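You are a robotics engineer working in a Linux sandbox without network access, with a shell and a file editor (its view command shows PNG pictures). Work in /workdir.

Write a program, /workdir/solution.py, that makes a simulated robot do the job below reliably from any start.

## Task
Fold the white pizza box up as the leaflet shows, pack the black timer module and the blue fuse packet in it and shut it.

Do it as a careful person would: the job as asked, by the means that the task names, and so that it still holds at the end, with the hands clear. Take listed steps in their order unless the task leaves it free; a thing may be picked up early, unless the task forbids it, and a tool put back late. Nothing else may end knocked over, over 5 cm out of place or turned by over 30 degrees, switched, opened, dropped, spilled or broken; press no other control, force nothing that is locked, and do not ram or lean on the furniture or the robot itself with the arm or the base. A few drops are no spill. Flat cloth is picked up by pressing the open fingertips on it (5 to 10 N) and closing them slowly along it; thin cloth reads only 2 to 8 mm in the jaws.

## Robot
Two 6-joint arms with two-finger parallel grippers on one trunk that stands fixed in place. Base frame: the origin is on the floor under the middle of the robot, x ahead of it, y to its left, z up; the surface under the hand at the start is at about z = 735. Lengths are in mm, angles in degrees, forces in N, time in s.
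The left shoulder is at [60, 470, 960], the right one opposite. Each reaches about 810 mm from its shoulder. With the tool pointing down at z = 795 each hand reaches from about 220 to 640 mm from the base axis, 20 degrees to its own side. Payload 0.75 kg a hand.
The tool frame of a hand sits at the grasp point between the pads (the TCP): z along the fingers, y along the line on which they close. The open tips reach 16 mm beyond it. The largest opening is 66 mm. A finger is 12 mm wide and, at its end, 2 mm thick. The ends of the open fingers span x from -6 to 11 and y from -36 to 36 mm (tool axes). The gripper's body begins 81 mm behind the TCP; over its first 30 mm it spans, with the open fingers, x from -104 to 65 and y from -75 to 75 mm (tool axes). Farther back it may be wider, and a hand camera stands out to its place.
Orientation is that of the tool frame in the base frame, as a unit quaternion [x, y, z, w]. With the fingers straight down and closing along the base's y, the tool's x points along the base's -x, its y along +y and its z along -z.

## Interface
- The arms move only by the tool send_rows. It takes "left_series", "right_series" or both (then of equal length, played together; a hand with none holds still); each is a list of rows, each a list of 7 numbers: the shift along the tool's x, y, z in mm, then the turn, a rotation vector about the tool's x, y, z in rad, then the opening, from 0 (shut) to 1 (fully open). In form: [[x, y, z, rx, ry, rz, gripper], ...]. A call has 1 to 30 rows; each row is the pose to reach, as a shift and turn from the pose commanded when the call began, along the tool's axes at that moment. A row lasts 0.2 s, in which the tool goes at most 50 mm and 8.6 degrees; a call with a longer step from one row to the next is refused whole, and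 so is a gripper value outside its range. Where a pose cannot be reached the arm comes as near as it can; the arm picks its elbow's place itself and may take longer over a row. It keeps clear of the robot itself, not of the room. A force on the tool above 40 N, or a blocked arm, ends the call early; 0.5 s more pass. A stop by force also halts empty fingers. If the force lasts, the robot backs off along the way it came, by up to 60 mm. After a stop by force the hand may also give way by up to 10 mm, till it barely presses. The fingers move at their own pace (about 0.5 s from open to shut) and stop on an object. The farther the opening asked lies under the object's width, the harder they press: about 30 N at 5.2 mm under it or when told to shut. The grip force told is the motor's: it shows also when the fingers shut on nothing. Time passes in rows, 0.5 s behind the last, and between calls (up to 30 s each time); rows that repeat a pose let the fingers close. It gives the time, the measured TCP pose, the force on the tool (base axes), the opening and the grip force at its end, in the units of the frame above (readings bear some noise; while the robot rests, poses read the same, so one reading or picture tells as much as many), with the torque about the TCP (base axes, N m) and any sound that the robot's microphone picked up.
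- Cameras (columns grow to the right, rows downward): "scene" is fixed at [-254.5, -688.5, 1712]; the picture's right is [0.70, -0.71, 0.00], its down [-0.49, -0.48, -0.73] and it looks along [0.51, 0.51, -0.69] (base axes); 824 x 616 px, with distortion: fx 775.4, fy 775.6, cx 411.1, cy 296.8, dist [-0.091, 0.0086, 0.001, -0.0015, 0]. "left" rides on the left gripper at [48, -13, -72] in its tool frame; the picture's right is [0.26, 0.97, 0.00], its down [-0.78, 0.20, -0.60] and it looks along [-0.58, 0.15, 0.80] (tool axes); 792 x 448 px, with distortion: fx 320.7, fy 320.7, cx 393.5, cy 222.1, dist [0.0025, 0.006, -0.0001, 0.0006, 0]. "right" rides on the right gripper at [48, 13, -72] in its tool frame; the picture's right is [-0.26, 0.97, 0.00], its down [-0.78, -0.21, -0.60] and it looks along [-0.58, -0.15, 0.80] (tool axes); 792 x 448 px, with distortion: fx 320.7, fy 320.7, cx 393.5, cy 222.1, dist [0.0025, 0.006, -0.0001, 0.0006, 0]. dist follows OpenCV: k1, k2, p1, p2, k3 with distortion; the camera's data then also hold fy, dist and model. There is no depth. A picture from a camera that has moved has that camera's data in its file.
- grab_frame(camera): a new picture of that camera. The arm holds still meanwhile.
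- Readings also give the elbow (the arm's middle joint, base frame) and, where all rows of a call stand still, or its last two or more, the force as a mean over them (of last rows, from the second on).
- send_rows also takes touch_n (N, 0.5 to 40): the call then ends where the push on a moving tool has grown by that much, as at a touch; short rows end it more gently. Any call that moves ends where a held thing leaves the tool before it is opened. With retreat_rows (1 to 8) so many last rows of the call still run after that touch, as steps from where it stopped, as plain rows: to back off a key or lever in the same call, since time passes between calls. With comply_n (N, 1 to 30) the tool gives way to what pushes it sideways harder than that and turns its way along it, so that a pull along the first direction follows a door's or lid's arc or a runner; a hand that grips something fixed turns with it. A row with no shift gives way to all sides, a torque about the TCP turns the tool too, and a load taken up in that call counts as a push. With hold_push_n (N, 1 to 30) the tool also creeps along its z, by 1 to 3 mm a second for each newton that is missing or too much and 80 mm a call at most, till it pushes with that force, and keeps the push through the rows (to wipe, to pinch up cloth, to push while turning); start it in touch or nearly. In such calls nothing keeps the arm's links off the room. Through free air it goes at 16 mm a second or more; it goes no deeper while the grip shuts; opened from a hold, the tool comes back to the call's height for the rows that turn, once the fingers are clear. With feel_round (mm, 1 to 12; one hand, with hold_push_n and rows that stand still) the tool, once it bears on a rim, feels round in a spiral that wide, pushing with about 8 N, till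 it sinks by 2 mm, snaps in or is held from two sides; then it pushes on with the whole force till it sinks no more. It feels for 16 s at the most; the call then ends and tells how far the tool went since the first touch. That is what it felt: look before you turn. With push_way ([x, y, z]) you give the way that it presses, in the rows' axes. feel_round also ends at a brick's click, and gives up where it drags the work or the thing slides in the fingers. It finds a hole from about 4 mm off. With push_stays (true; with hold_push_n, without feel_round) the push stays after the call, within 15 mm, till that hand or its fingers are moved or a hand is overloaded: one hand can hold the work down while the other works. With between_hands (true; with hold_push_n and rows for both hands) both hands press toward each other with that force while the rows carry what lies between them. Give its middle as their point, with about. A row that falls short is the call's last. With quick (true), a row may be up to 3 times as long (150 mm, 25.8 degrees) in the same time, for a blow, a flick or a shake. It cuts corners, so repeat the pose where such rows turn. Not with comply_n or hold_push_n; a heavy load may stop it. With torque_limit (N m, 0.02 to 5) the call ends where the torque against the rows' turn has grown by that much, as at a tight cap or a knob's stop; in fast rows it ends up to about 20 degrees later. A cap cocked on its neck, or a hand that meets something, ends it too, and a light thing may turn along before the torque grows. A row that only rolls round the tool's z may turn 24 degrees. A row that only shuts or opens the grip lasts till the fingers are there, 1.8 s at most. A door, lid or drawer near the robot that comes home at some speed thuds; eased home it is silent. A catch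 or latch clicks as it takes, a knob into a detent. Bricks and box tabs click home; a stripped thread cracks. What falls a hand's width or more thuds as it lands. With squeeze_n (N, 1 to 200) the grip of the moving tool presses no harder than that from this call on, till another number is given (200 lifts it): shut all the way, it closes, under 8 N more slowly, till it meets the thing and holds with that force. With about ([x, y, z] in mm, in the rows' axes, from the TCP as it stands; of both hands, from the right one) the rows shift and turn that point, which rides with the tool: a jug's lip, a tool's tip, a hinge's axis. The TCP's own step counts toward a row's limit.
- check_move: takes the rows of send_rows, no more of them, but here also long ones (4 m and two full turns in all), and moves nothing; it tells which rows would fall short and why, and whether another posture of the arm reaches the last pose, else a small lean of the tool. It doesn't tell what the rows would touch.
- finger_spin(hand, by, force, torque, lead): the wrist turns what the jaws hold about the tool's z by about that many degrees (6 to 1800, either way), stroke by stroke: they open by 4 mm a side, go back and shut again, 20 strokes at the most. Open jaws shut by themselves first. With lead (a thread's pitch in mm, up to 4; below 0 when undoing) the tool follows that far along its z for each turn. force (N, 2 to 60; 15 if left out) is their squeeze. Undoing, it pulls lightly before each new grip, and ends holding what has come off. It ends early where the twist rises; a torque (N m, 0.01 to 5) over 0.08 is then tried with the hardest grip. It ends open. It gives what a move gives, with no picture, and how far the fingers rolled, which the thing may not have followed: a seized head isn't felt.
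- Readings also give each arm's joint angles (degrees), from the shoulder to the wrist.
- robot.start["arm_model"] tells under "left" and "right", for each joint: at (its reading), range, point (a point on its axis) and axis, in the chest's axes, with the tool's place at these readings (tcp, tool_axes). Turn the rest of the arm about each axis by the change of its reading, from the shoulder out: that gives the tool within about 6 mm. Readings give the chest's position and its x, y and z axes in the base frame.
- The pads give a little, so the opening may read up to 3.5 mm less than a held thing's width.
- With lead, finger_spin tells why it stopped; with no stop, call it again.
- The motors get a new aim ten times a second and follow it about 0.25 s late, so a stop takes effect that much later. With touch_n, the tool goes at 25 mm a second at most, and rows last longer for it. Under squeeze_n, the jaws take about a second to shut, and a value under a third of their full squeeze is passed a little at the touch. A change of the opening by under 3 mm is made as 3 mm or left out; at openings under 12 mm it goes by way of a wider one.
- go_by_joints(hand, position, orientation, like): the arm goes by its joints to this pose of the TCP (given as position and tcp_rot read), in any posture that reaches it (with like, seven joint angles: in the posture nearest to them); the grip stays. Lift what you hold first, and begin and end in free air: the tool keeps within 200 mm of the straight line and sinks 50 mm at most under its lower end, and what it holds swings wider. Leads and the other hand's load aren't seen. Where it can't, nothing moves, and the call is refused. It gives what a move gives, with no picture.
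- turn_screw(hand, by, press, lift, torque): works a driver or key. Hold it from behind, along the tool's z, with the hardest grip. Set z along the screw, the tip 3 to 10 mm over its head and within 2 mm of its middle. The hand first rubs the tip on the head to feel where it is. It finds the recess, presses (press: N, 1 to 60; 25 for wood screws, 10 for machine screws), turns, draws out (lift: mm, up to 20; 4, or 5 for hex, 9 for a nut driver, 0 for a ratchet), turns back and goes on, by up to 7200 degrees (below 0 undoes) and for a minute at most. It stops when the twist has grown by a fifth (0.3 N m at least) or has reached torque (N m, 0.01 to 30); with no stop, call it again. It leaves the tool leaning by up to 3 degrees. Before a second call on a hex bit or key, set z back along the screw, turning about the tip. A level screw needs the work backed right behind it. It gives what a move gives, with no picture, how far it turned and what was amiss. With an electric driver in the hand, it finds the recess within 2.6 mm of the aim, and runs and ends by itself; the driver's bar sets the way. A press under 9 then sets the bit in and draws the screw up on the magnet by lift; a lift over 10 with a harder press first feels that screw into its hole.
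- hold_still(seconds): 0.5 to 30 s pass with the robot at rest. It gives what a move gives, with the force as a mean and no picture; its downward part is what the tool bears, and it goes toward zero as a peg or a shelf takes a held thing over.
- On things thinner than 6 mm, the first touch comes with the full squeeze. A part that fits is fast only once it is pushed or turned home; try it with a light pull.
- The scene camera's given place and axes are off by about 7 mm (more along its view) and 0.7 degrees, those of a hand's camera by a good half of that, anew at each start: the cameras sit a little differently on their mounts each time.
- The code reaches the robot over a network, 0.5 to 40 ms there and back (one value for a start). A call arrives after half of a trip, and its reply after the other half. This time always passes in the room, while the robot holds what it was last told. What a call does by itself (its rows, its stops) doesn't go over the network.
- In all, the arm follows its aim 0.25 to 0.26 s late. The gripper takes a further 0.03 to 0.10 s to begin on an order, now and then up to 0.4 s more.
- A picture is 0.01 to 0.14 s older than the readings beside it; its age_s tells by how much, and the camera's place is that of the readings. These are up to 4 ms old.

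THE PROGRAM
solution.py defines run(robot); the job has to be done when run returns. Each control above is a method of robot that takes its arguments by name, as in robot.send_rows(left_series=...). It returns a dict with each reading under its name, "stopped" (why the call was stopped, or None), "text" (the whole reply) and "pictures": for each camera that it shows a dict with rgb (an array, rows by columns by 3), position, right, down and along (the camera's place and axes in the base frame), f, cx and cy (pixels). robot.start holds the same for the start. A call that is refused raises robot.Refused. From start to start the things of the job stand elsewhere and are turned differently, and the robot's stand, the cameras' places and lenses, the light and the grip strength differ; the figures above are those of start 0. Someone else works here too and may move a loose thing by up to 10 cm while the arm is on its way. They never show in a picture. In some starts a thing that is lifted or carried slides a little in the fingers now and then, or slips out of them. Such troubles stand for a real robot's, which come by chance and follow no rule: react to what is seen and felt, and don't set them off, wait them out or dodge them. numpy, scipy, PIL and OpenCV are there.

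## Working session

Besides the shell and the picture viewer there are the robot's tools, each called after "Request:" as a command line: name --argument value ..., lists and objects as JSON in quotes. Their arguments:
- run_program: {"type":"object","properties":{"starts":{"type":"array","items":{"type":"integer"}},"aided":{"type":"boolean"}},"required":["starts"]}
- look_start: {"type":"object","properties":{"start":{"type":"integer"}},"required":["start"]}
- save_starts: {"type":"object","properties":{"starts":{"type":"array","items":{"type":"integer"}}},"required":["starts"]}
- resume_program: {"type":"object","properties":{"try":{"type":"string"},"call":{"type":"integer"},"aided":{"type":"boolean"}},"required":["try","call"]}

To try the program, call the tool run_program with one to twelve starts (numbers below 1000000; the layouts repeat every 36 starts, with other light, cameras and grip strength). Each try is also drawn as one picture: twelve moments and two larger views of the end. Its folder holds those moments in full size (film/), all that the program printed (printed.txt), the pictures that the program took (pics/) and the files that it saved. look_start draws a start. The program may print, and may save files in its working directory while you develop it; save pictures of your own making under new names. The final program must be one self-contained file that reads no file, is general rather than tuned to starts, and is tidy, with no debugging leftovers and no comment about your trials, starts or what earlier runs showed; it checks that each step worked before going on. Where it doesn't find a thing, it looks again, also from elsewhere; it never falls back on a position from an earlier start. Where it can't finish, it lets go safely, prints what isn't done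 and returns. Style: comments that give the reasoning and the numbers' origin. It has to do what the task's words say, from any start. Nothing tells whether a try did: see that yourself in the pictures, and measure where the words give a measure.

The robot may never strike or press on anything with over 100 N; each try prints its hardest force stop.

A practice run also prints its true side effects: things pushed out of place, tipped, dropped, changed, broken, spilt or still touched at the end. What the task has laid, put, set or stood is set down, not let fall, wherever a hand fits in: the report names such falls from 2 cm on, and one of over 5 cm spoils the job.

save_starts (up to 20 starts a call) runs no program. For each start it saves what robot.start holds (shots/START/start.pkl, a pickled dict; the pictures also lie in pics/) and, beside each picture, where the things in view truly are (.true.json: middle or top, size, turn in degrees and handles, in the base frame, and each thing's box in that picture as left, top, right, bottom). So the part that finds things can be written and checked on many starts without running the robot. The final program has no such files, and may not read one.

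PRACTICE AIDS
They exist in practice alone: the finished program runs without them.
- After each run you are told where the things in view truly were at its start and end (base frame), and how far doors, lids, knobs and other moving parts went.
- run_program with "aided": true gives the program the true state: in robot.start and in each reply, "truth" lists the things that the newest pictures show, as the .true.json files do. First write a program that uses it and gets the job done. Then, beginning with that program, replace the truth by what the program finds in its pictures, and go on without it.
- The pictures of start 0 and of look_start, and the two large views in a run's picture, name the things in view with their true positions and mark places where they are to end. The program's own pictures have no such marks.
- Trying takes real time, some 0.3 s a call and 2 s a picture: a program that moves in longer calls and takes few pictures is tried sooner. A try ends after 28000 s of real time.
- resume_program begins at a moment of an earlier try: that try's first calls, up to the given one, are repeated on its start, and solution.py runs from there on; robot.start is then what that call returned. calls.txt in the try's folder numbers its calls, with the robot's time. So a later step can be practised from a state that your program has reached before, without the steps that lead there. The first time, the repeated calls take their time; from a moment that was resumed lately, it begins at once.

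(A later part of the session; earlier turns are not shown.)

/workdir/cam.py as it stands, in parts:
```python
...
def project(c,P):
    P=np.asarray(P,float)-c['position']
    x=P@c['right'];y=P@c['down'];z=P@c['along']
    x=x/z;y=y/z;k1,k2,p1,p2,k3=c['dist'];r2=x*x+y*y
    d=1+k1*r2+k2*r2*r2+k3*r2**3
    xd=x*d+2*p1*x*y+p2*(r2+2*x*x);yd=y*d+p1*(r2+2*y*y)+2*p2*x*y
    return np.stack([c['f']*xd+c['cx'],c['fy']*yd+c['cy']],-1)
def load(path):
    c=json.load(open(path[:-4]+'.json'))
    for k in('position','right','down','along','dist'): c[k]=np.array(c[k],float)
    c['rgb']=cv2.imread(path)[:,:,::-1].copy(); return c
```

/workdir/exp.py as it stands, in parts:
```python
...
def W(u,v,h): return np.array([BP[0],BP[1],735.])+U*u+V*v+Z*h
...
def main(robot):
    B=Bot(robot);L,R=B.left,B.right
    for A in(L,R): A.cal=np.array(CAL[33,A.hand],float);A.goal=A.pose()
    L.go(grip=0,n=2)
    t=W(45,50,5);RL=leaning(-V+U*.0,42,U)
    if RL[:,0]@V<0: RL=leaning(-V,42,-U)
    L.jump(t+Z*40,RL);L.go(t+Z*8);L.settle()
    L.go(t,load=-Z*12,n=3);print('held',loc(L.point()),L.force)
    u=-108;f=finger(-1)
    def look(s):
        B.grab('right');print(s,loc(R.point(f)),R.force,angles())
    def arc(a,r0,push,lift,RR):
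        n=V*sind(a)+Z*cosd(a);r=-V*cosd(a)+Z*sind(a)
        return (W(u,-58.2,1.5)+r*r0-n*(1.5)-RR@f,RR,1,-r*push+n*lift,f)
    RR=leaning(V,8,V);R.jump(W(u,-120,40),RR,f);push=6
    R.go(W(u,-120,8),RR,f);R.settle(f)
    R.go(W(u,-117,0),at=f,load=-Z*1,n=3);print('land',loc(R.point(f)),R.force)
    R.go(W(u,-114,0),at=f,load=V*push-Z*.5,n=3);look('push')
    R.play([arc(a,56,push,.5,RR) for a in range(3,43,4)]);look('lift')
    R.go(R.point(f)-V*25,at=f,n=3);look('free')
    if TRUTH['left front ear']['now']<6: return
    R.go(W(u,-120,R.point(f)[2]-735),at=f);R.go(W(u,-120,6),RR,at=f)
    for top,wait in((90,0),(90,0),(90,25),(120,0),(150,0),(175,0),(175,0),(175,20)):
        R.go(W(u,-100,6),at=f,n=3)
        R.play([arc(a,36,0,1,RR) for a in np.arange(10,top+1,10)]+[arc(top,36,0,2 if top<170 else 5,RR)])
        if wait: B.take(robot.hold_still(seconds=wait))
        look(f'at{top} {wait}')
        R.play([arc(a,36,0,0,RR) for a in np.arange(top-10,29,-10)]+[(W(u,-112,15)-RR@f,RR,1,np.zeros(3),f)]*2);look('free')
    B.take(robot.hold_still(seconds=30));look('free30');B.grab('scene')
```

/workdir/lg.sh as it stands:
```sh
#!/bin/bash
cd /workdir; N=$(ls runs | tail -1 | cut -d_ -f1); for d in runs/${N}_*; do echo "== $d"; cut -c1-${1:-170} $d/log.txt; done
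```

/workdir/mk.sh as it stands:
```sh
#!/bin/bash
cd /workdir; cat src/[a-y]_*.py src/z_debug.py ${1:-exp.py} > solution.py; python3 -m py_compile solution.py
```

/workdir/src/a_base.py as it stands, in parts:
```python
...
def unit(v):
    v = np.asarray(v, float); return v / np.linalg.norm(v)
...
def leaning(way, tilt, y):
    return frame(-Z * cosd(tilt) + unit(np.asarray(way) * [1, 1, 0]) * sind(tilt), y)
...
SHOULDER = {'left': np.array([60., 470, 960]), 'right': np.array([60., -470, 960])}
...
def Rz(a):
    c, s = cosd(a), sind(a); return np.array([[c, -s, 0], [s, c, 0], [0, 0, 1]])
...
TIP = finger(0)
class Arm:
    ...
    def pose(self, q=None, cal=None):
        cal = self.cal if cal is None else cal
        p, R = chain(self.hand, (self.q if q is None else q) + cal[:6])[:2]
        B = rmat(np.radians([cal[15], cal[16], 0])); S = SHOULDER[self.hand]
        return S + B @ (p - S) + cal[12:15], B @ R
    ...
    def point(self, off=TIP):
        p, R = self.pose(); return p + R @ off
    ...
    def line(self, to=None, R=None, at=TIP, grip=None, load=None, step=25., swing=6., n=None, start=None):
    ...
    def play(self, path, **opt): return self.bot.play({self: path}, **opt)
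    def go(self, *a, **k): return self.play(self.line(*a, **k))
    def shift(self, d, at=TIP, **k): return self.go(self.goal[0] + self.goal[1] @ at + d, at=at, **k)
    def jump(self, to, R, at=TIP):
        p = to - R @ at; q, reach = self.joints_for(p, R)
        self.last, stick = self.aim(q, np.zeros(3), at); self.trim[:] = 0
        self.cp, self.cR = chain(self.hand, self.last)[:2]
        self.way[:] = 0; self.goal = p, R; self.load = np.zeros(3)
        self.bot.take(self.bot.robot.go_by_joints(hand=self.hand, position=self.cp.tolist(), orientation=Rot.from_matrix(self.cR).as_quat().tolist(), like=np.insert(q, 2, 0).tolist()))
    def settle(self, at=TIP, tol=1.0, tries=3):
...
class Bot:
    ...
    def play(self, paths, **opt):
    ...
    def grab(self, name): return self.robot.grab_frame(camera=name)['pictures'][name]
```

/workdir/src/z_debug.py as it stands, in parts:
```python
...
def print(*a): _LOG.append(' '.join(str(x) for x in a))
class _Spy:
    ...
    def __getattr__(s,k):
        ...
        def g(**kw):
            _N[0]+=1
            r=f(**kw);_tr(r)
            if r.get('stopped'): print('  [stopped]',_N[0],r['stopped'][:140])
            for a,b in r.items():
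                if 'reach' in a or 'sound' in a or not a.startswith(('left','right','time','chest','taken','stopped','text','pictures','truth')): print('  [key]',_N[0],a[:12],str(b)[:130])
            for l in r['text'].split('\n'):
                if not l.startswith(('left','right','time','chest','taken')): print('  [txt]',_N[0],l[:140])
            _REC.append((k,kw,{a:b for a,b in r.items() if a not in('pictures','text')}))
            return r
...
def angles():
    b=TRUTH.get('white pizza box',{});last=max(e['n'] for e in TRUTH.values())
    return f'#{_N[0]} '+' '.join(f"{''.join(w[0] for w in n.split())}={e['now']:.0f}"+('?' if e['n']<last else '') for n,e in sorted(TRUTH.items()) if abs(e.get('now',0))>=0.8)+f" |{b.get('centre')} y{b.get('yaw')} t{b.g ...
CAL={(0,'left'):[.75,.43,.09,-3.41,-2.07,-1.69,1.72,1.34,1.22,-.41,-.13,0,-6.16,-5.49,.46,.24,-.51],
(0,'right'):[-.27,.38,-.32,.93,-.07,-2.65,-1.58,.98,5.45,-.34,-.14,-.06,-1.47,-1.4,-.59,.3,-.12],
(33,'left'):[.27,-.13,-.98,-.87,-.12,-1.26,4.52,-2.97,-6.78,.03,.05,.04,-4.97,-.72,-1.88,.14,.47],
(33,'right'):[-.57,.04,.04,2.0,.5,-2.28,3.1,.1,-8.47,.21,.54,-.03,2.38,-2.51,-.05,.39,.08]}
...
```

```bash
cd /workdir; python3 - <<'E'
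s=open('exp.py').read()
s=s.replace("t=W(45,50,5)","t=W(-65,45,5)")
s=s.replace("RR@f,RR,1,","RR@f,RR,R.grip,")
s=s.replace("R.go(W(u,-120,R.point(f)[2]-735),at=f);R.go(W(u,-120,6),RR,at=f)","R.go(W(u,-160,R.point(f)[2]-735),at=f);f=TIP;RR=leaning(V,35,V);R.go(W(u,-125,40),RR,grip=0);R.go(W(u,-120,6),RR,at=f)")
open('exp.py','w').write(s)
E
./mk.sh
```

```text
(no output)
```

Request:
run_program --starts '[33]' --aided true

```text
start 33: the program ran to its end; ended at 157 s after 62 calls; force stops 0; side effects: ship box is still touched; picture: runs/018_start33/film.png
truly, at the start (base frame, mm): white pizza box middle [401.0, 39.0, 736.0], turned -3.0 degrees; black timer module middle [427.0, -329.0, 752.0], turned -172.0 degrees; white pizza box inside top [401.0, 41.0, 738.0], turned -3.0 degrees; blue fuse packet middle [416.0, -250.0, 752.0], turned -172.0 degrees; white pizza box left side middle [288.0, 46.0, 736.0], turned to 0.0 degrees (shut 90.0, open 0.0); white pizza box left back ear middle [293.0, 128.0, 736.0], turned to 0.0 degrees (shut 90.0, open 0.0); white pizza box back wall middle [405.0, 122.0, 736.0], turned to -0.0 degrees (shut 90.0, open 0.0); white pizza box front wall middle [396.0, -44.0, 736.0], turned to -0.0 degrees (shut 90.0, open 0.0); white pizza box left front ear middle [283.0, -39.0, 736.0], turned to -0.0 degrees (shut 90.0, open 0.0); white pizza box wall top middle [394.0, -69.0, 736.0], turned to -0.0 degrees (shut 90.0, open 0.0); white pizza box inner wall middle [393.0, -93.0, 736.0], turned to 0.0 degrees (shut 90.0, open 0.0); white pizza box left lid wing middle [308.0, 209.0, 736.0], turned to 0.0 degrees (shut 90.0, open 0.0); white pizza box lid middle [410.0, 200.0, 736.0], turned to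 -0.0 degrees (shut 90.0, open 0.0); white pizza box right side middle [514.0, 32.0, 736.0], turned to 0.0 degrees (shut 90.0, open 0.0); small goods board middle [421.0, -284.0, 739.0], turned -172.0 degrees; white pizza box right back ear middle [518.0, 115.0, 736.0], turned to 0.0 degrees (shut 90.0, open 0.0)
truly, at the end (base frame, mm): white pizza box middle [407.0, 40.0, 736.0], turned -5.0 degrees; black timer module middle [427.0, -329.0, 752.0], turned -172.0 degrees; white pizza box inside top [408.0, 41.0, 738.0], turned -5.0 degrees; blue fuse packet middle [416.0, -250.0, 752.0], turned -172.0 degrees; white pizza box left back ear middle [302.0, 131.0, 737.0], turned to 0.1 degrees (shut 90.0, open 0.0); white pizza box left side middle [295.0, 49.0, 736.0], turned to 0.0 degrees (shut 90.0, open 0.0); white pizza box left front ear middle [290.0, -2.0, 763.0], turned to 103.8 degrees (shut 90.0, open 0.0); white pizza box back wall middle [414.0, 123.0, 737.0], turned to 0.1 degrees (shut 90.0, open 0.0); white pizza box inner wall middle [396.0, -92.0, 737.0], turned to -0.0 degrees (shut 90.0, open 0.0); white pizza box wall top middle [398.0, -68.0, 737.0], turned to -0.0 degrees (shut 90.0, open 0.0); white pizza box left lid wing middle [319.0, 212.0, 737.0], turned to 0.0 degrees (shut 90.0, open 0.0); white pizza box front wall middle [400.0, -43.0, 737.0], turned to 0.0 degrees (shut 90.0, open 0.0); white pizza box lid middle [421.0, 200.0, 737.0], turned to -0.1 degrees (shut 90.0, open 0.0); white pizza box right back ear middle [527.0, 113.0, 737.0], turned to 0.0 degrees (shut 90.0, open 0.0); white pizza box right side middle [520.0, 30.0, 737.0], turned to 0.0 degrees (shut 90.0, open 0.0); white pizza box lid flap middle [427.0, 274.0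, 737.0], turned to 0.0 degrees (shut 90.0, open 0.0)
truly, parts that move: white pizza box left side turns from 90 (shut) to 0 (open) degrees: 0 at the start, 0 to 0.2 on the way, 0 at the end; white pizza box left back ear turns from 90 (shut) to 0 (open) degrees: 0 at the start, 0 to 0.1 on the way, 0.1 at the end; white pizza box back wall turns from 90 (shut) to 0 (open) degrees: -0 at the start, -0 to 0.1 on the way, 0.1 at the end; white pizza box front wall turns from 90 (shut) to 0 (open) degrees: -0 at the start, -0 to 0.1 on the way, 0 at the end; white pizza box left front ear turns from 90 (shut) to 0 (open) degrees: -0 at the start, -0 to 172 on the way, 103.8 at the end; white pizza box wall top turns from 90 (shut) to 0 (open) degrees: -0 at the start, -0 to -0 on the way, -0 at the end; white pizza box inner wall turns from 90 (shut) to 0 (open) degrees: 0 at the start, 0 to 0 on the way, -0 at the end; white pizza box left lid wing turns from 90 (shut) to 0 (open) degrees: 0 at the start, 0 to 0 on the way, 0 at the end
```

```bash
cd /workdir; ./lg.sh
```

```text
== runs/018_start33
held [-65.9  46.6   6.5] [-5.8  7.9 24.9]
land [-106.8 -117.    -0.4] [-1.  -3.6  3.7]
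push [-106.5 -114.5   -0.4] [ -3.5 -12.1   2. ] #10  |[401.0, 38.0, 736.0] y-3.0 t0
lift [-106.4 -102.6   34.5] [-0.1 -5.1  0.9] #12 lfe=38 |[401.0, 38.0, 736.0] y-3.0 t0
free [-106.2 -127.2   33.7] [ 1.7  3.9 -1.9] #14 lfe=14 |[401.0, 38.0, 736.0] y-3.0 t0
at90 0 [-106.3  -56.9   40.5] [-1.9 -2.6  1.3] #20 lfe=85 |[407.0, 43.0, 736.0] y-5.0 t0
free [-108.  -112.3   15.3] [ 1.7  2.6 -2.5] #22 lfe=40 |[407.0, 42.0, 736.0] y-5.0 t0
at90 0 [-107.3  -57.4   40.5] [-1.1 -2.7  0.6] #25 lfe=85 |[407.0, 42.0, 736.0] y-5.0 t0
free [-108.9 -112.    14.4] [ 0.9  2.9 -2.3] #27 lfe=43 |[407.0, 42.0, 736.0] y-5.0 t0
at90 25 [-108.5  -54.5   41.4] [-0.7 -0.6 -0.4] #31 lfe=91 |[408.0, 41.0, 736.0] y-5.0 t0
free [-107.7 -111.7   14.9] [ 2.2  2.2 -2.5] #33 lfe=53 |[408.0, 41.0, 736.0] y-5.0 t0
at120 0 [-107.1  -40.7   33.6] [-1.2 -3.4  1.8] #36 lfe=114 |[408.0, 41.0, 736.0] y-5.0 t0
free [-108.1 -111.8   14.9] [ 1.5  2.5 -2.2] #38 lfe=58 |[408.0, 41.0, 736.0] y-5.0 t0
at150 0 [-107.2  -27.1   20.7] [-0.7 -2.8  2.3] #41 lfe=146 |[408.0, 41.0, 736.0] y-5.0 t0
free [-108.7 -112.6   14.8] [ 1.7  2.5 -2.5] #43 lfe=74 |[408.0, 40.0, 736.0] y-5.0 t0
at175 0 [-107.3  -23.7    6.8] [-1.8 -8.3 13.4] #46 lfe=172 |[407.0, 40.0, 736.0] y-5.0 t0
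free [-107.1 -112.4   14.3] [ 1.   2.6 -1.8] #48 lfe=89 |[407.0, 40.0, 736.0] y-5.0 t0
at175 0 [-106.9  -23.6    6.9] [-1.  -6.1 11.5] #51 lfe=172 |[407.0, 40.0, 736.0] y-5.0 t0
free [-108.2 -112.5   14.9] [ 1.8  2.5 -1.4] #53 lfe=94 |[407.0, 40.0, 736.0] y-5.0 t0
at175 20 [-107.7  -24.1    6.2] [-2.6 -6.9 13.3] #57 lfe=172 |[408.0, 40.0, 736.0] y-5.0 t0
free [-108.7 -111.2   15. ] [ 1.8  2.7 -2.6] #59 lfe=104 |[408.0, 40.0, 736.0] y-5.0 t0
free30 [-107.8 -112.1   17.2] [ 0.7  0.9 -1.9] #61 lfe=104 |[407.0, 40.0, 736.0] y-5.0 t0
```

```bash
cd /workdir
cat > exp.py <<'E'
BP=[401.1,39.2,-3.2]
U=Rz(BP[2])@X;V=Rz(BP[2])@Y
def W(u,v,h): return np.array([BP[0],BP[1],735.])+U*u+V*v+Z*h
def loc(p): return Rz(-BP[2])@(p-W(0,0,0))
def main(robot):
    B=Bot(robot);L,R=B.left,B.right
    for A in(L,R): A.cal=np.array(CAL[33,A.hand],float);A.goal=A.pose()
    B.play({L:L.line(grip=0,n=2),R:R.line(grip=0,n=2)})
    def look(s):
        B.grab('scene');print(s,loc(L.point()),L.force,loc(R.point()),R.force,angles())
    t=W(0,30,5);d=unit((t-SHOULDER['left'])*[1,1,0])
    for tilt,N in((0,3),(30,3),(30,10)):
        RL=leaning(d,tilt,np.cross(Z,d))
        L.jump(t+Z*40,RL);L.go(t+Z*8);L.settle()
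        L.go(t,load=-Z*N,n=3);look(f'held {tilt} {N}')
        for D in(-d,d,np.cross(Z,d),-np.cross(Z,d)):
            L.go(L.goal[0]+RL@TIP+D*40,load=-Z*N+D*N*.3,n=8);look('drag')
        L.shift(Z*40)
    a,b=W(0,200,5),W(0,-85,5);c=(a+b)/2
    for A,t in((L,a),(R,b)):
        d=unit((t-SHOULDER[A.hand])*[1,1,0]);A.jump(t+Z*40,leaning(d,20,np.cross(Z,d)));A.go(t+Z*8);A.settle()
    B.play({L:L.line(a,load=-Z*4,n=3),R:R.line(b-Z*2,load=-Z*4,n=3)});look('both')
    for ang in(10,20,30):
        B.play({L:L.line(c+Rz(ang)@(a-c),load=-Z*4,n=6),R:R.line(c+Rz(ang)@(b-c)-Z*2,load=-Z*4,n=6)});look(f'turn {ang}')
E
./mk.sh
```

```text
(no output)
```

Request:
run_program --starts '[33]' --aided true

```text
start 33: the program ran to its end; ended at 58 s after 59 calls; force stops 0; side effects: ship box front is still touched; ship box lid is still touched; picture: runs/019_start33/film.png
truly, at the start (base frame, mm): white pizza box middle [401.0, 39.0, 736.0], turned -3.0 degrees; black timer module middle [427.0, -329.0, 752.0], turned -172.0 degrees; white pizza box inside top [401.0, 41.0, 738.0], turned -3.0 degrees; blue fuse packet middle [416.0, -250.0, 752.0], turned -172.0 degrees; white pizza box left side middle [288.0, 46.0, 736.0], turned to 0.0 degrees (shut 90.0, open 0.0); white pizza box left back ear middle [293.0, 128.0, 736.0], turned to 0.0 degrees (shut 90.0, open 0.0); white pizza box back wall middle [405.0, 122.0, 736.0], turned to -0.0 degrees (shut 90.0, open 0.0); white pizza box front wall middle [396.0, -44.0, 736.0], turned to -0.0 degrees (shut 90.0, open 0.0); white pizza box left front ear middle [283.0, -39.0, 736.0], turned to -0.0 degrees (shut 90.0, open 0.0); white pizza box wall top middle [394.0, -69.0, 736.0], turned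 to -0.0 degrees (shut 90.0, open 0.0); white pizza box inner wall middle [393.0, -93.0, 736.0], turned to 0.0 degrees (shut 90.0, open 0.0); white pizza box left lid wing middle [308.0, 209.0, 736.0], turned to 0.0 degrees (shut 90.0, open 0.0); white pizza box lid middle [410.0, 200.0, 736.0], turned to -0.0 degrees (shut 90.0, open 0.0); white pizza box right side middle [514.0, 32.0, 736.0], turned to 0.0 degrees (shut 90.0, open 0.0); small goods board middle [421.0, -284.0, 739.0], turned -172.0 degrees; white pizza box right back ear middle [518.0, 115.0, 736.0], turned to 0.0 degrees (shut 90.0, open 0.0)
truly, at the end (base frame, mm): white pizza box middle [458.0, 56.0, 737.0], turned 15.0 degrees; black timer module middle [427.0, -329.0, 752.0], turned -172.0 degrees; white pizza box inside top [457.0, 58.0, 738.0], turned 15.0 degrees; blue fuse packet middle [416.0, -250.0, 752.0], turned -172.0 degrees; white pizza box front wall middle [480.0, -24.0, 736.0], turned to -0.0 degrees (shut 90.0, open 0.0); white pizza box wall top middle [486.0, -48.0, 737.0], turned to 0.1 degrees (shut 90.0, open 0.0); white pizza box left lid wing middle [315.0, 187.0, 737.0], turned to 0.0 degrees (shut 90.0, open 0.0); white pizza box inner wall middle [493.0, -72.0, 737.0], turned to 0.0 degrees (shut 90.0, open 0.0); white pizza box lid middle [415.0, 211.0, 736.0], turned to 0.0 degrees (shut 90.0, open 0.0); white pizza box lid flap middle [395.0, 282.0, 737.0], turned to 0.0 degrees (shut 90.0, open 0.0); white pizza box left front ear middle [371.0, -56.0, 737.0], turned to 0.0 degrees (shut 90.0, open 0.0); white pizza box left back ear middle [327.0, 106.0, 737.0], turned to 0.1 degrees (shut 90.0, open 0.0); white pizza box left side middle [349.0, 26.0, 737.0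], turned to 0.0 degrees (shut 90.0, open 0.0); white pizza box right front ear middle [589.0, 4.0, 737.0], turned to 0.0 degrees (shut 90.0, open 0.0); white pizza box back wall middle [436.0, 136.0, 737.0], turned to -0.0 degrees (shut 90.0, open 0.0); white pizza box right side middle [567.0, 86.0, 737.0], turned to 0.1 degrees (shut 90.0, open 0.0)
truly, parts that move: white pizza box left side turns from 90 (shut) to 0 (open) degrees: 0 at the start, 0 to 0 on the way, 0 at the end; white pizza box left back ear turns from 90 (shut) to 0 (open) degrees: 0 at the start, 0 to 0.1 on the way, 0.1 at the end; white pizza box back wall turns from 90 (shut) to 0 (open) degrees: -0 at the start, -0 to -0 on the way, -0 at the end; white pizza box front wall turns from 90 (shut) to 0 (open) degrees: -0 at the start, -0 to 0.2 on the way, -0 at the end; white pizza box left front ear turns from 90 (shut) to 0 (open) degrees: -0 at the start, -0 to -0 on the way, 0 at the end; white pizza box wall top turns from 90 (shut) to 0 (open) degrees: -0 at the start, -0 to 0.1 on the way, 0.1 at the end; white pizza box inner wall turns from 90 (shut) to 0 (open) degrees: 0 at the start, 0 to 0 on the way, 0 at the end; white pizza box left lid wing turns from 90 (shut) to 0 (open) degrees: 0 at the start, 0 to 0 on the way, 0 at the end
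```

```bash
cd /workdir; ./lg.sh
```

```text
== runs/019_start33
held 0 3 [-1.3 30.8  3. ] [-0.9  0.2  7.9] [ -19.7 -333.6  281.6] [ 0.9 -0.1 -1.1] #5  |[401.0, 39.0, 736.0] y-3.0 t0
drag [-28.7  59.4   3.3] [ 3.3 -4.6 -1.6] [ -19.7 -333.6  281.6] [ 0.3  1.3 -1.3] #7  |[391.0, 50.0, 736.0] y-4.0 t0
drag [-0.2 31.1  3.5] [-3.5  4.8  2.2] [ -19.3 -333.4  282.1] [ 0.7  1.3 -1.5] #9  |[403.0, 36.0, 736.0] y-3.0 t0
drag [29.9 61.2  2.8] [-3.7  2.4  1. ] [ -19.4 -333.4  282.7] [ 0.8  0.7 -0.3] #11  |[411.0, 42.0, 736.0] y-3.0 t0
drag [-2.4 29.8  2.6] [ 5.1 -3.6 -0.2] [ -18.8 -333.5  283.2] [ 0.8 -0.2 -1.7] #13  |[407.0, 39.0, 737.0] y-3.0 t0
held 30 3 [-0.1 30.7  5.1] [-0.5  3.   7.6] [ -19.1 -333.7  283.2] [ 1.2 -0.2 -1.1] #19  |[408.0, 37.0, 736.0] y-3.0 t0
drag [-27.7  58.4   6. ] [ 2.  -3.9  0.4] [ -19.2 -333.1  284.3] [ 1.   0.6 -1.1] #21  |[388.0, 59.0, 736.0] y-4.0 t0
drag [ 0.2 29.8  5.4] [-3.7  3.8  6.3] [ -19.2 -333.1  284.3] [ 0.3 -0.5 -0.4] #23  |[414.0, 30.0, 736.0] y-3.0 t0
drag [25.4 51.6  5.8] [-4.1  0.5  5.2] [ -19.2 -333.1  284.3] [ 0.8 -0.4 -1.1] #25  |[438.0, 48.0, 736.0] y-3.0 t0
drag [-1.3 29.   6.1] [ 2.6 -0.3 -1. ] [ -19.2 -333.1  284.3] [0.3 0.3 0. ] #27  |[420.0, 34.0, 736.0] y-3.0 t0
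held 30 10 [-3.7 32.4  4.9] [-3.7  5.2 20.4] [ -18.9 -332.8  284.8] [0.6 0.2 0.4] #35  |[420.0, 34.0, 736.0] y-3.0 t0
drag [-29.4  60.2   5.9] [ 4.8 -3.7  6.1] [ -18.9 -332.9  285.4] [ 0.2 -0.2 -0.3] #37  |[397.0, 60.0, 736.0] y-4.0 t0
drag [-2.7 30.4  5. ] [-6.8  8.4 17.1] [ -18.9 -332.9  285.4] [0.1 0.9 0.1] #39  |[423.0, 29.0, 736.0] y-3.0 t0
drag [19.4 46.9  5.3] [-7.4 -1.7 15.9] [ -18.9 -332.9  285.4] [0.7 0.3 0. ] #41  |[446.0, 44.0, 736.0] y-4.0 t0
drag [-2.6 33.   5.7] [3.4 1.4 6.2] [ -18.9 -332.9  285.4] [0.5 0.9 0. ] #43  |[425.0, 31.0, 736.0] y-3.0 t0
both [ -2.1 202.5   4.2] [-1.6  2.6  9.5] [ -0.7 -87.9   4.1] [-2.9 -4.8 13.1] #53  |[423.0, 31.0, 737.0] y-3.0 t0
turn 10 [-22.5 201.3   5.1] [ 4.1 -0.7  1. ] [ 17.4 -78.7   4.2] [-5.5 -3.   9.4] #55  |[433.0, 41.0, 737.0] y2.0 t0
turn 20 [-46.8 194.1   5.3] [ 4.8 -1.1  0.3] [ 41.7 -71.2   4.5] [-6.7 -3.5  8. ] #57  |[446.0, 48.0, 737.0] y8.0 t0
turn 30 [-70.3 184.5   4.6] [ 4.  -0.5  0.6] [ 65.2 -61.6   4.7] [-6.3 -4.3  8.7] #59  |[458.0, 56.0, 737.0] y15.0 t0
```

```bash
cd /workdir
cat cam.py; ls shots/0 shots/0/pics; cat > top.py <<'E'
import numpy as np,cv2,pickle,sys
tiles=[]
ids=[int(a) for a in sys.argv[1:]]
for s in ids:
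    st=pickle.load(open(f'shots/{s}/start.pkl','rb'));c=st['pictures']['scene']
    k=2.6
    xs=np.arange(850,100,-k);ys=np.arange(520,-520,-k)
    Xg,Yg=np.meshgrid(xs,ys,indexing='ij');P=np.stack([Xg,Yg,0*Xg+736],-1).reshape(-1,3)-c['position']
    Q=P@np.array([c['right'],c['down'],c['along']]).T
    K=np.array([[c['f'],0,c['cx']],[0,c['fy'],c['cy']],[0,0,1.]])
    uv=cv2.projectPoints(Q,np.zeros(3),np.zeros(3),K,np.array(c['dist'],float))[0].reshape(*Xg.shape,2).astype('f4')
    im=cv2.remap(c['rgb'][...,::-1].copy(),uv[...,0],uv[...,1],1)
    for x in range(200,900,100): cv2.line(im,(0,int((850-x)/k)),(8 if x not in(200,600) else 400,int((850-x)/k)),(0,255,255),1)
    cv2.line(im,(int(520/k),0),(int(520/k),400),(0,255,255),1)
    cv2.putText(im,str(s),(3,14),0,.55,(0,0,255),2);tiles.append(im)
while len(tiles)%4: tiles.append(tiles[0]*0)
cv2.imwrite('tmp/m.png',np.vstack([np.hstack(tiles[i:i+4]) for i in range(0,len(tiles),4)]))
E
python3 top.py $(seq 0 19)
```

```text
import numpy as np,cv2,json,pickle
def project(c,P):
    P=np.asarray(P,float)-c['position']
    x=P@c['right'];y=P@c['down'];z=P@c['along']
    x=x/z;y=y/z;k1,k2,p1,p2,k3=c['dist'];r2=x*x+y*y
    d=1+k1*r2+k2*r2*r2+k3*r2**3
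    xd=x*d+2*p1*x*y+p2*(r2+2*x*x);yd=y*d+p1*(r2+2*y*y)+2*p2*x*y
    return np.stack([c['f']*xd+c['cx'],c['fy']*yd+c['cy']],-1)
def load(path):
    c=json.load(open(path[:-4]+'.json'))
    for k in('position','right','down','along','dist'): c[k]=np.array(c[k],float)
    c['rgb']=cv2.imread(path)[:,:,::-1].copy(); return c
shots/0:
pics
start.pkl

shots/0/pics:
000_left.json
000_left.png
000_left.true.json
000_right.json
000_right.png
000_right.true.json
000_scene.json
000_scene.png
000_scene.true.json
```

View /workdir/tmp/m.png

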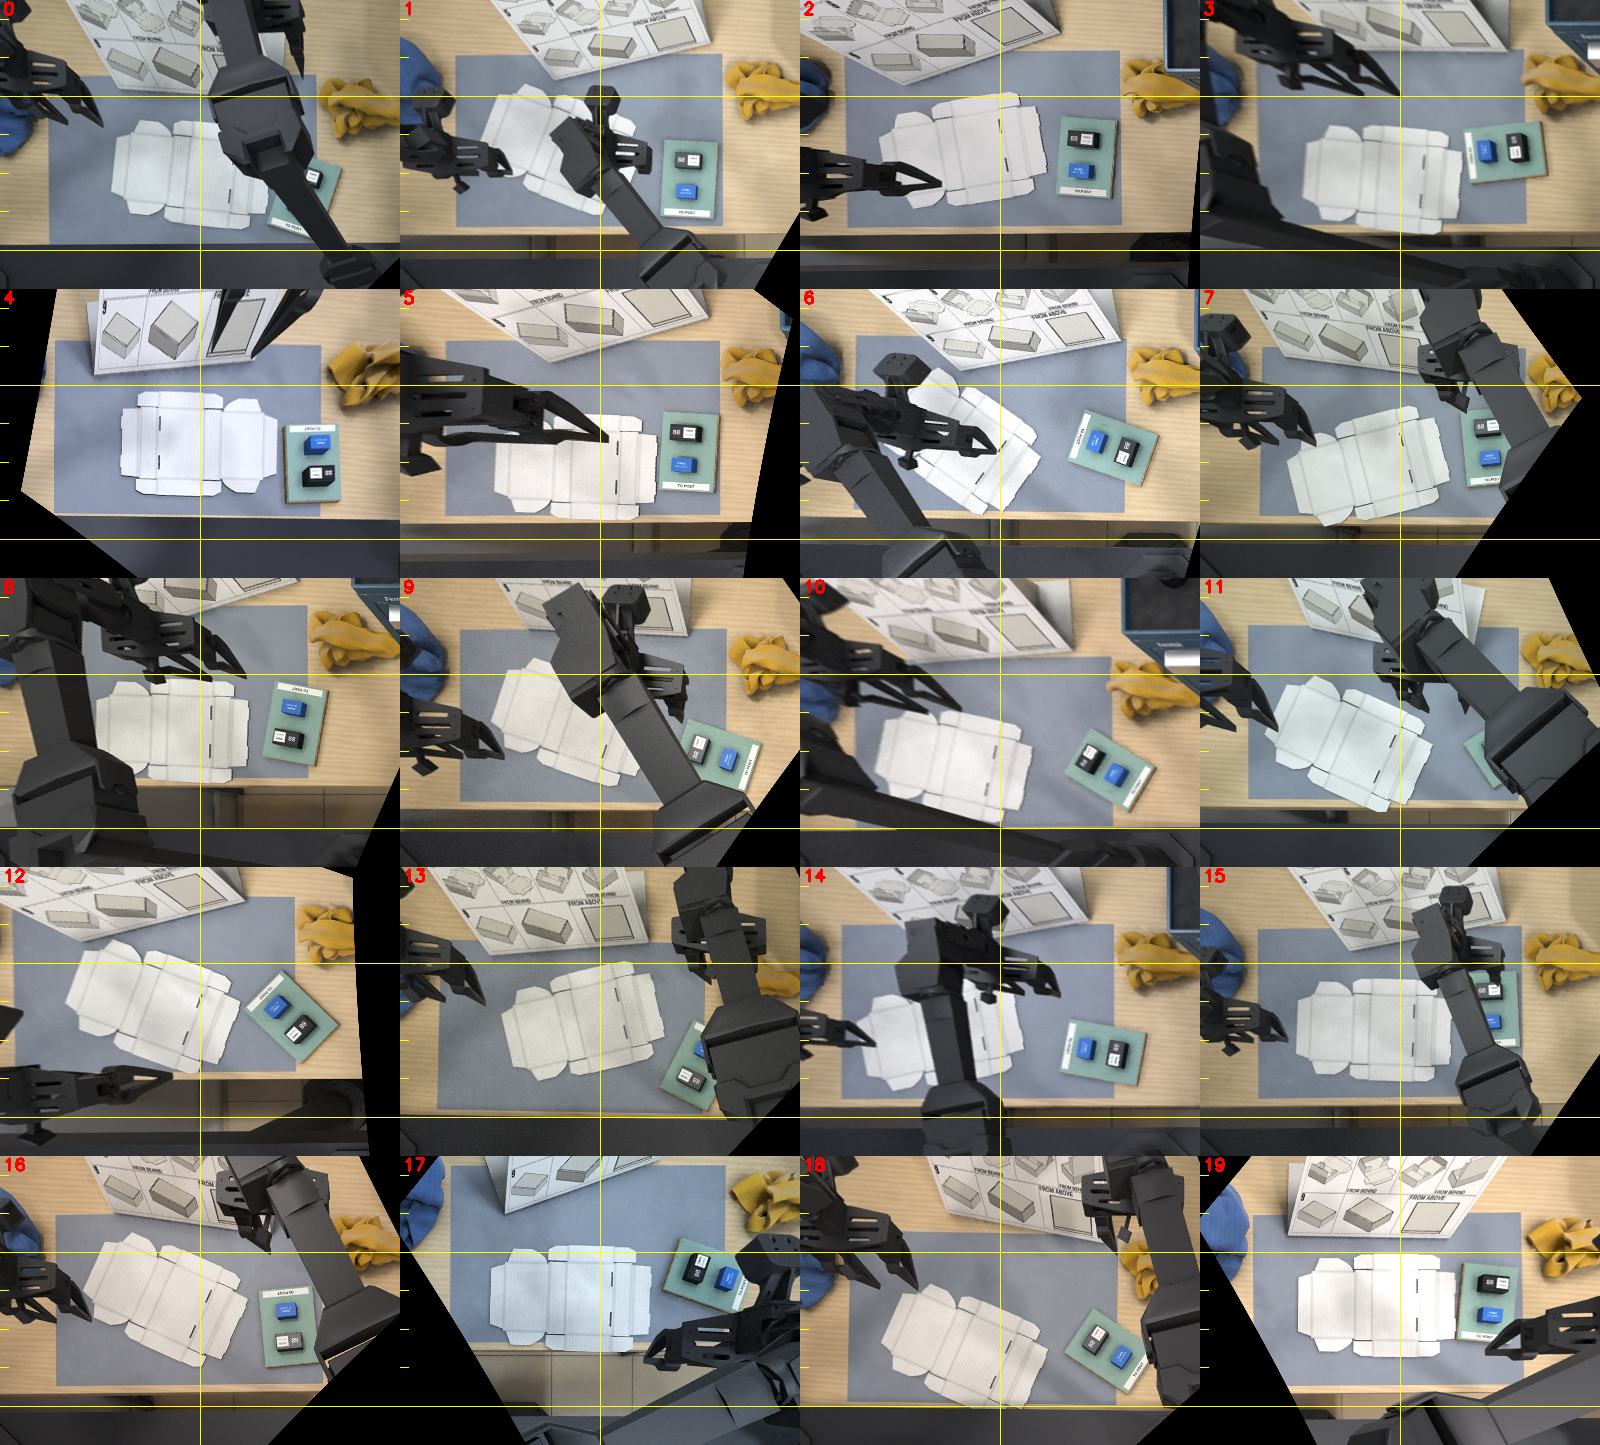

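```bash
cd /workdir
cat > gv.py <<'E'
import numpy as np,cv2,pickle
from cam import project
from scipy.spatial.transform import Rotation as Rot
tiles=[]
for s,h in((33,'left'),(33,'right'),(1,'right'),(17,'right'),(12,'left'),(16,'right')):
    st=pickle.load(open(f'shots/{s}/start.pkl','rb'));c=st['pictures']['scene'];c={k:(np.array(v,float) if k in('position','right','down','along','dist') else v) for k,v in c.items()}
    p=np.array(st[h+'_position']);R=Rot.from_quat(st[h+'_tcp_rot']).as_matrix()
    m=project(c,p+R@[0,0,-85]);k=2.2;M=np.array([[k,0,250-k*m[0]],[0,k,250-k*m[1]]])
    im=cv2.warpAffine(c['rgb'][...,::-1].copy(),M,(500,500),flags=cv2.INTER_CUBIC);im=(255*(im/255.)**.55).astype('u1')
    def ln(a,b,col):
        u=project(c,p+np.array([a,b])@R.T)@M[:,:2].T+M[:,2];cv2.line(im,tuple(u[0].astype(int)),tuple(u[1].astype(int)),col,1)
    for z in(-81,-111):
        q=[(-104,-75,z),(65,-75,z),(65,75,z),(-104,75,z)]
        for i in range(4): ln(q[i],q[(i+1)%4],(0,255,0) if z==-81 else (0,160,255))
    ln((0,0,16),(0,0,-200),(255,0,0));ln((0,0,0),(40,0,0),(0,0,255));tiles.append(im)
cv2.imwrite('tmp/m.png',np.vstack([np.hstack(tiles[:3]),np.hstack(tiles[3:])]))
E
python3 gv.py
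```

```text
(no output)
```

View /workdir/tmp/m.png

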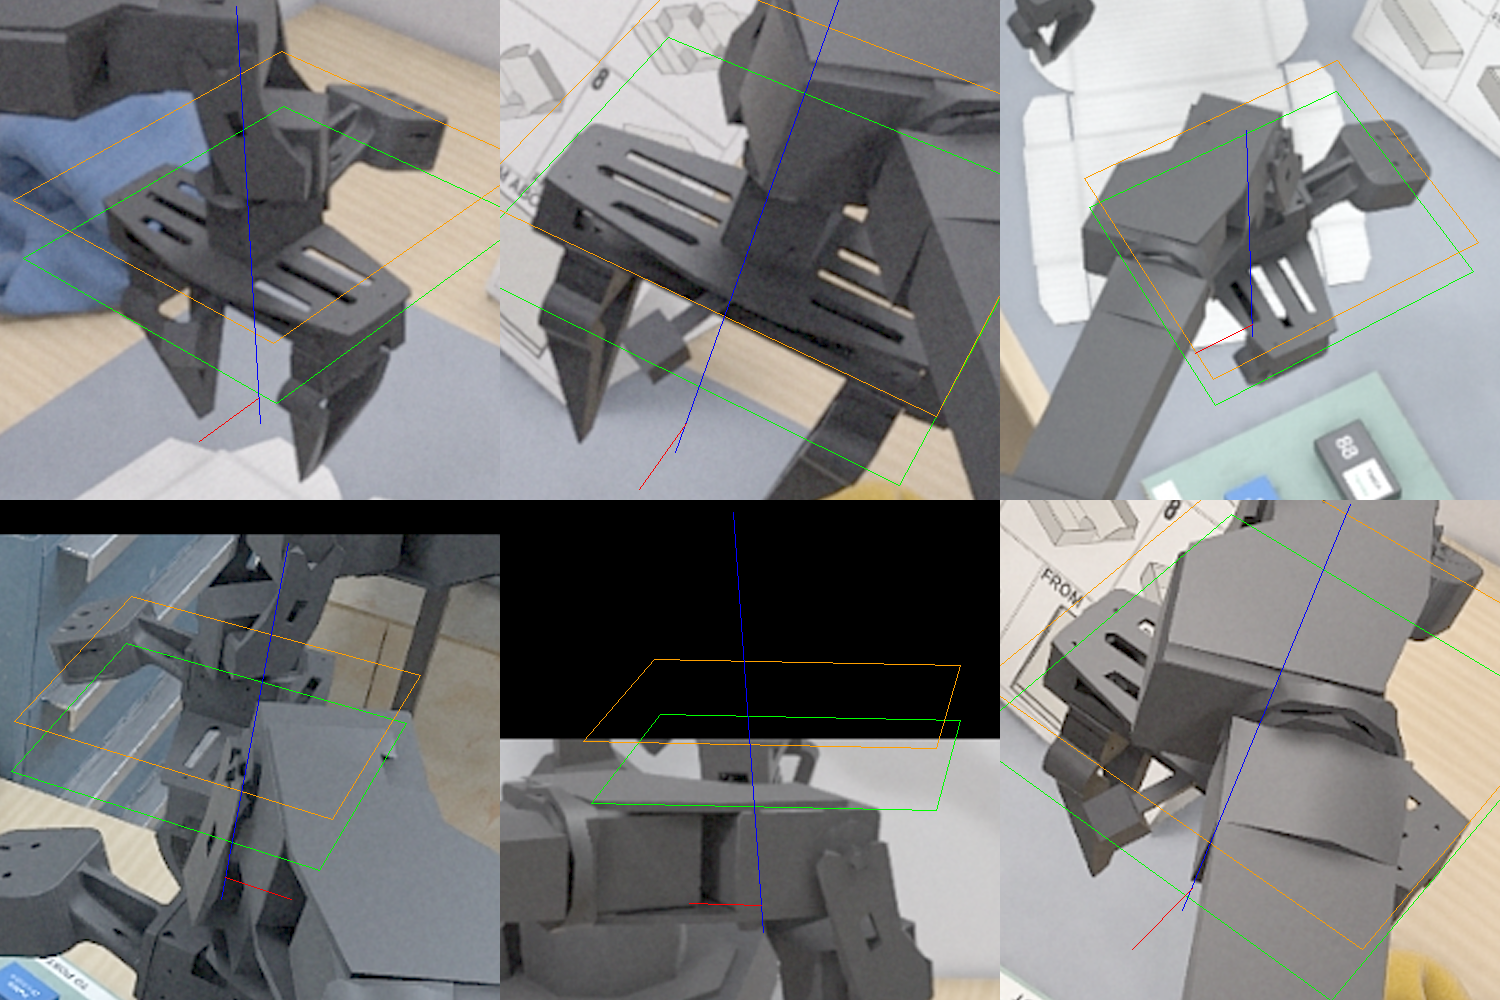

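```bash
cd /workdir; python3 - <<'E'
import json,numpy as np,collections
T=np.load('true_poses.npy');acc=collections.defaultdict(list)
for s in range(36):
    d=json.load(open(f'shots/{s}/pics/000_scene.true.json'));d=d if isinstance(d,list) else d['things']
    c,sn=np.cos(T[s,2]),np.sin(T[s,2])
    for e in d:
        if 'pizza' in e['name'] and 'centre' in e:
            p=np.array(e['centre'][:2])-T[s,:2];acc[e['name']].append([c*p[0]+sn*p[1],-sn*p[0]+c*p[1]])
for k,v in acc.items(): print(k,np.round(np.mean(v,0),1),len(v))
print(d[0],d[3],d[-1])
E
```

```text
white pizza box [ 0. -0.] 36
white pizza box left back ear [-113.    82.5] 35
white pizza box back wall [-0.2 83.4] 36
white pizza box left lid wing [-102.8  164. ] 33
white pizza box left side [-113.3   -0. ] 35
white pizza box lid [-1.000e-01  1.613e+02] 33
white pizza box lid flap [-2.000e-01  2.349e+02] 15
white pizza box left front ear [-113.1  -85.3] 35
white pizza box front wall [ -0.  -83.2] 35
white pizza box right back ear [112.8  82.8] 20
white pizza box right lid wing [102.6 163.9] 9
white pizza box right side [113.2   0.2] 25
white pizza box inner wall [   0.  -132.5] 30
white pizza box wall top [   0.  -108.2] 33
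white pizza box right front ear [112.9 -85.3] 16
{'name': 'white pizza box', 'centre': [453.0, 4.0, 736.0], 'size': [183.0, 123.0, 3.0], 'yaw': 4.0, 'tilt': 0, 'foot_top_z': [735.0, 738.0], 'box': [317, 199, 395, 306]} {'name': 'blue fuse packet', 'centre': [397.0, -248.0, 752.0], 'size': [50.0, 34.0, 16.0], 'yaw': 78.0, 'tilt': 0, 'foot_top_z': [744.0, 760.0], 'box': [489, 279, 525, 309]} {'name': 'white pizza box right lid wing', 'centre': [544.0, 175.0, 736.0], 'handles': [[554.0, 185.0, 736.0]], 'moves': 'turns', 'axis': [0.07, -1.0, 0.0], 'pivot': [528.0, 171.0, 736.0], 'now': 0.0, 'shut_open': [90.0, 0.0], 'box': [275, 184, 295, 202]}
```

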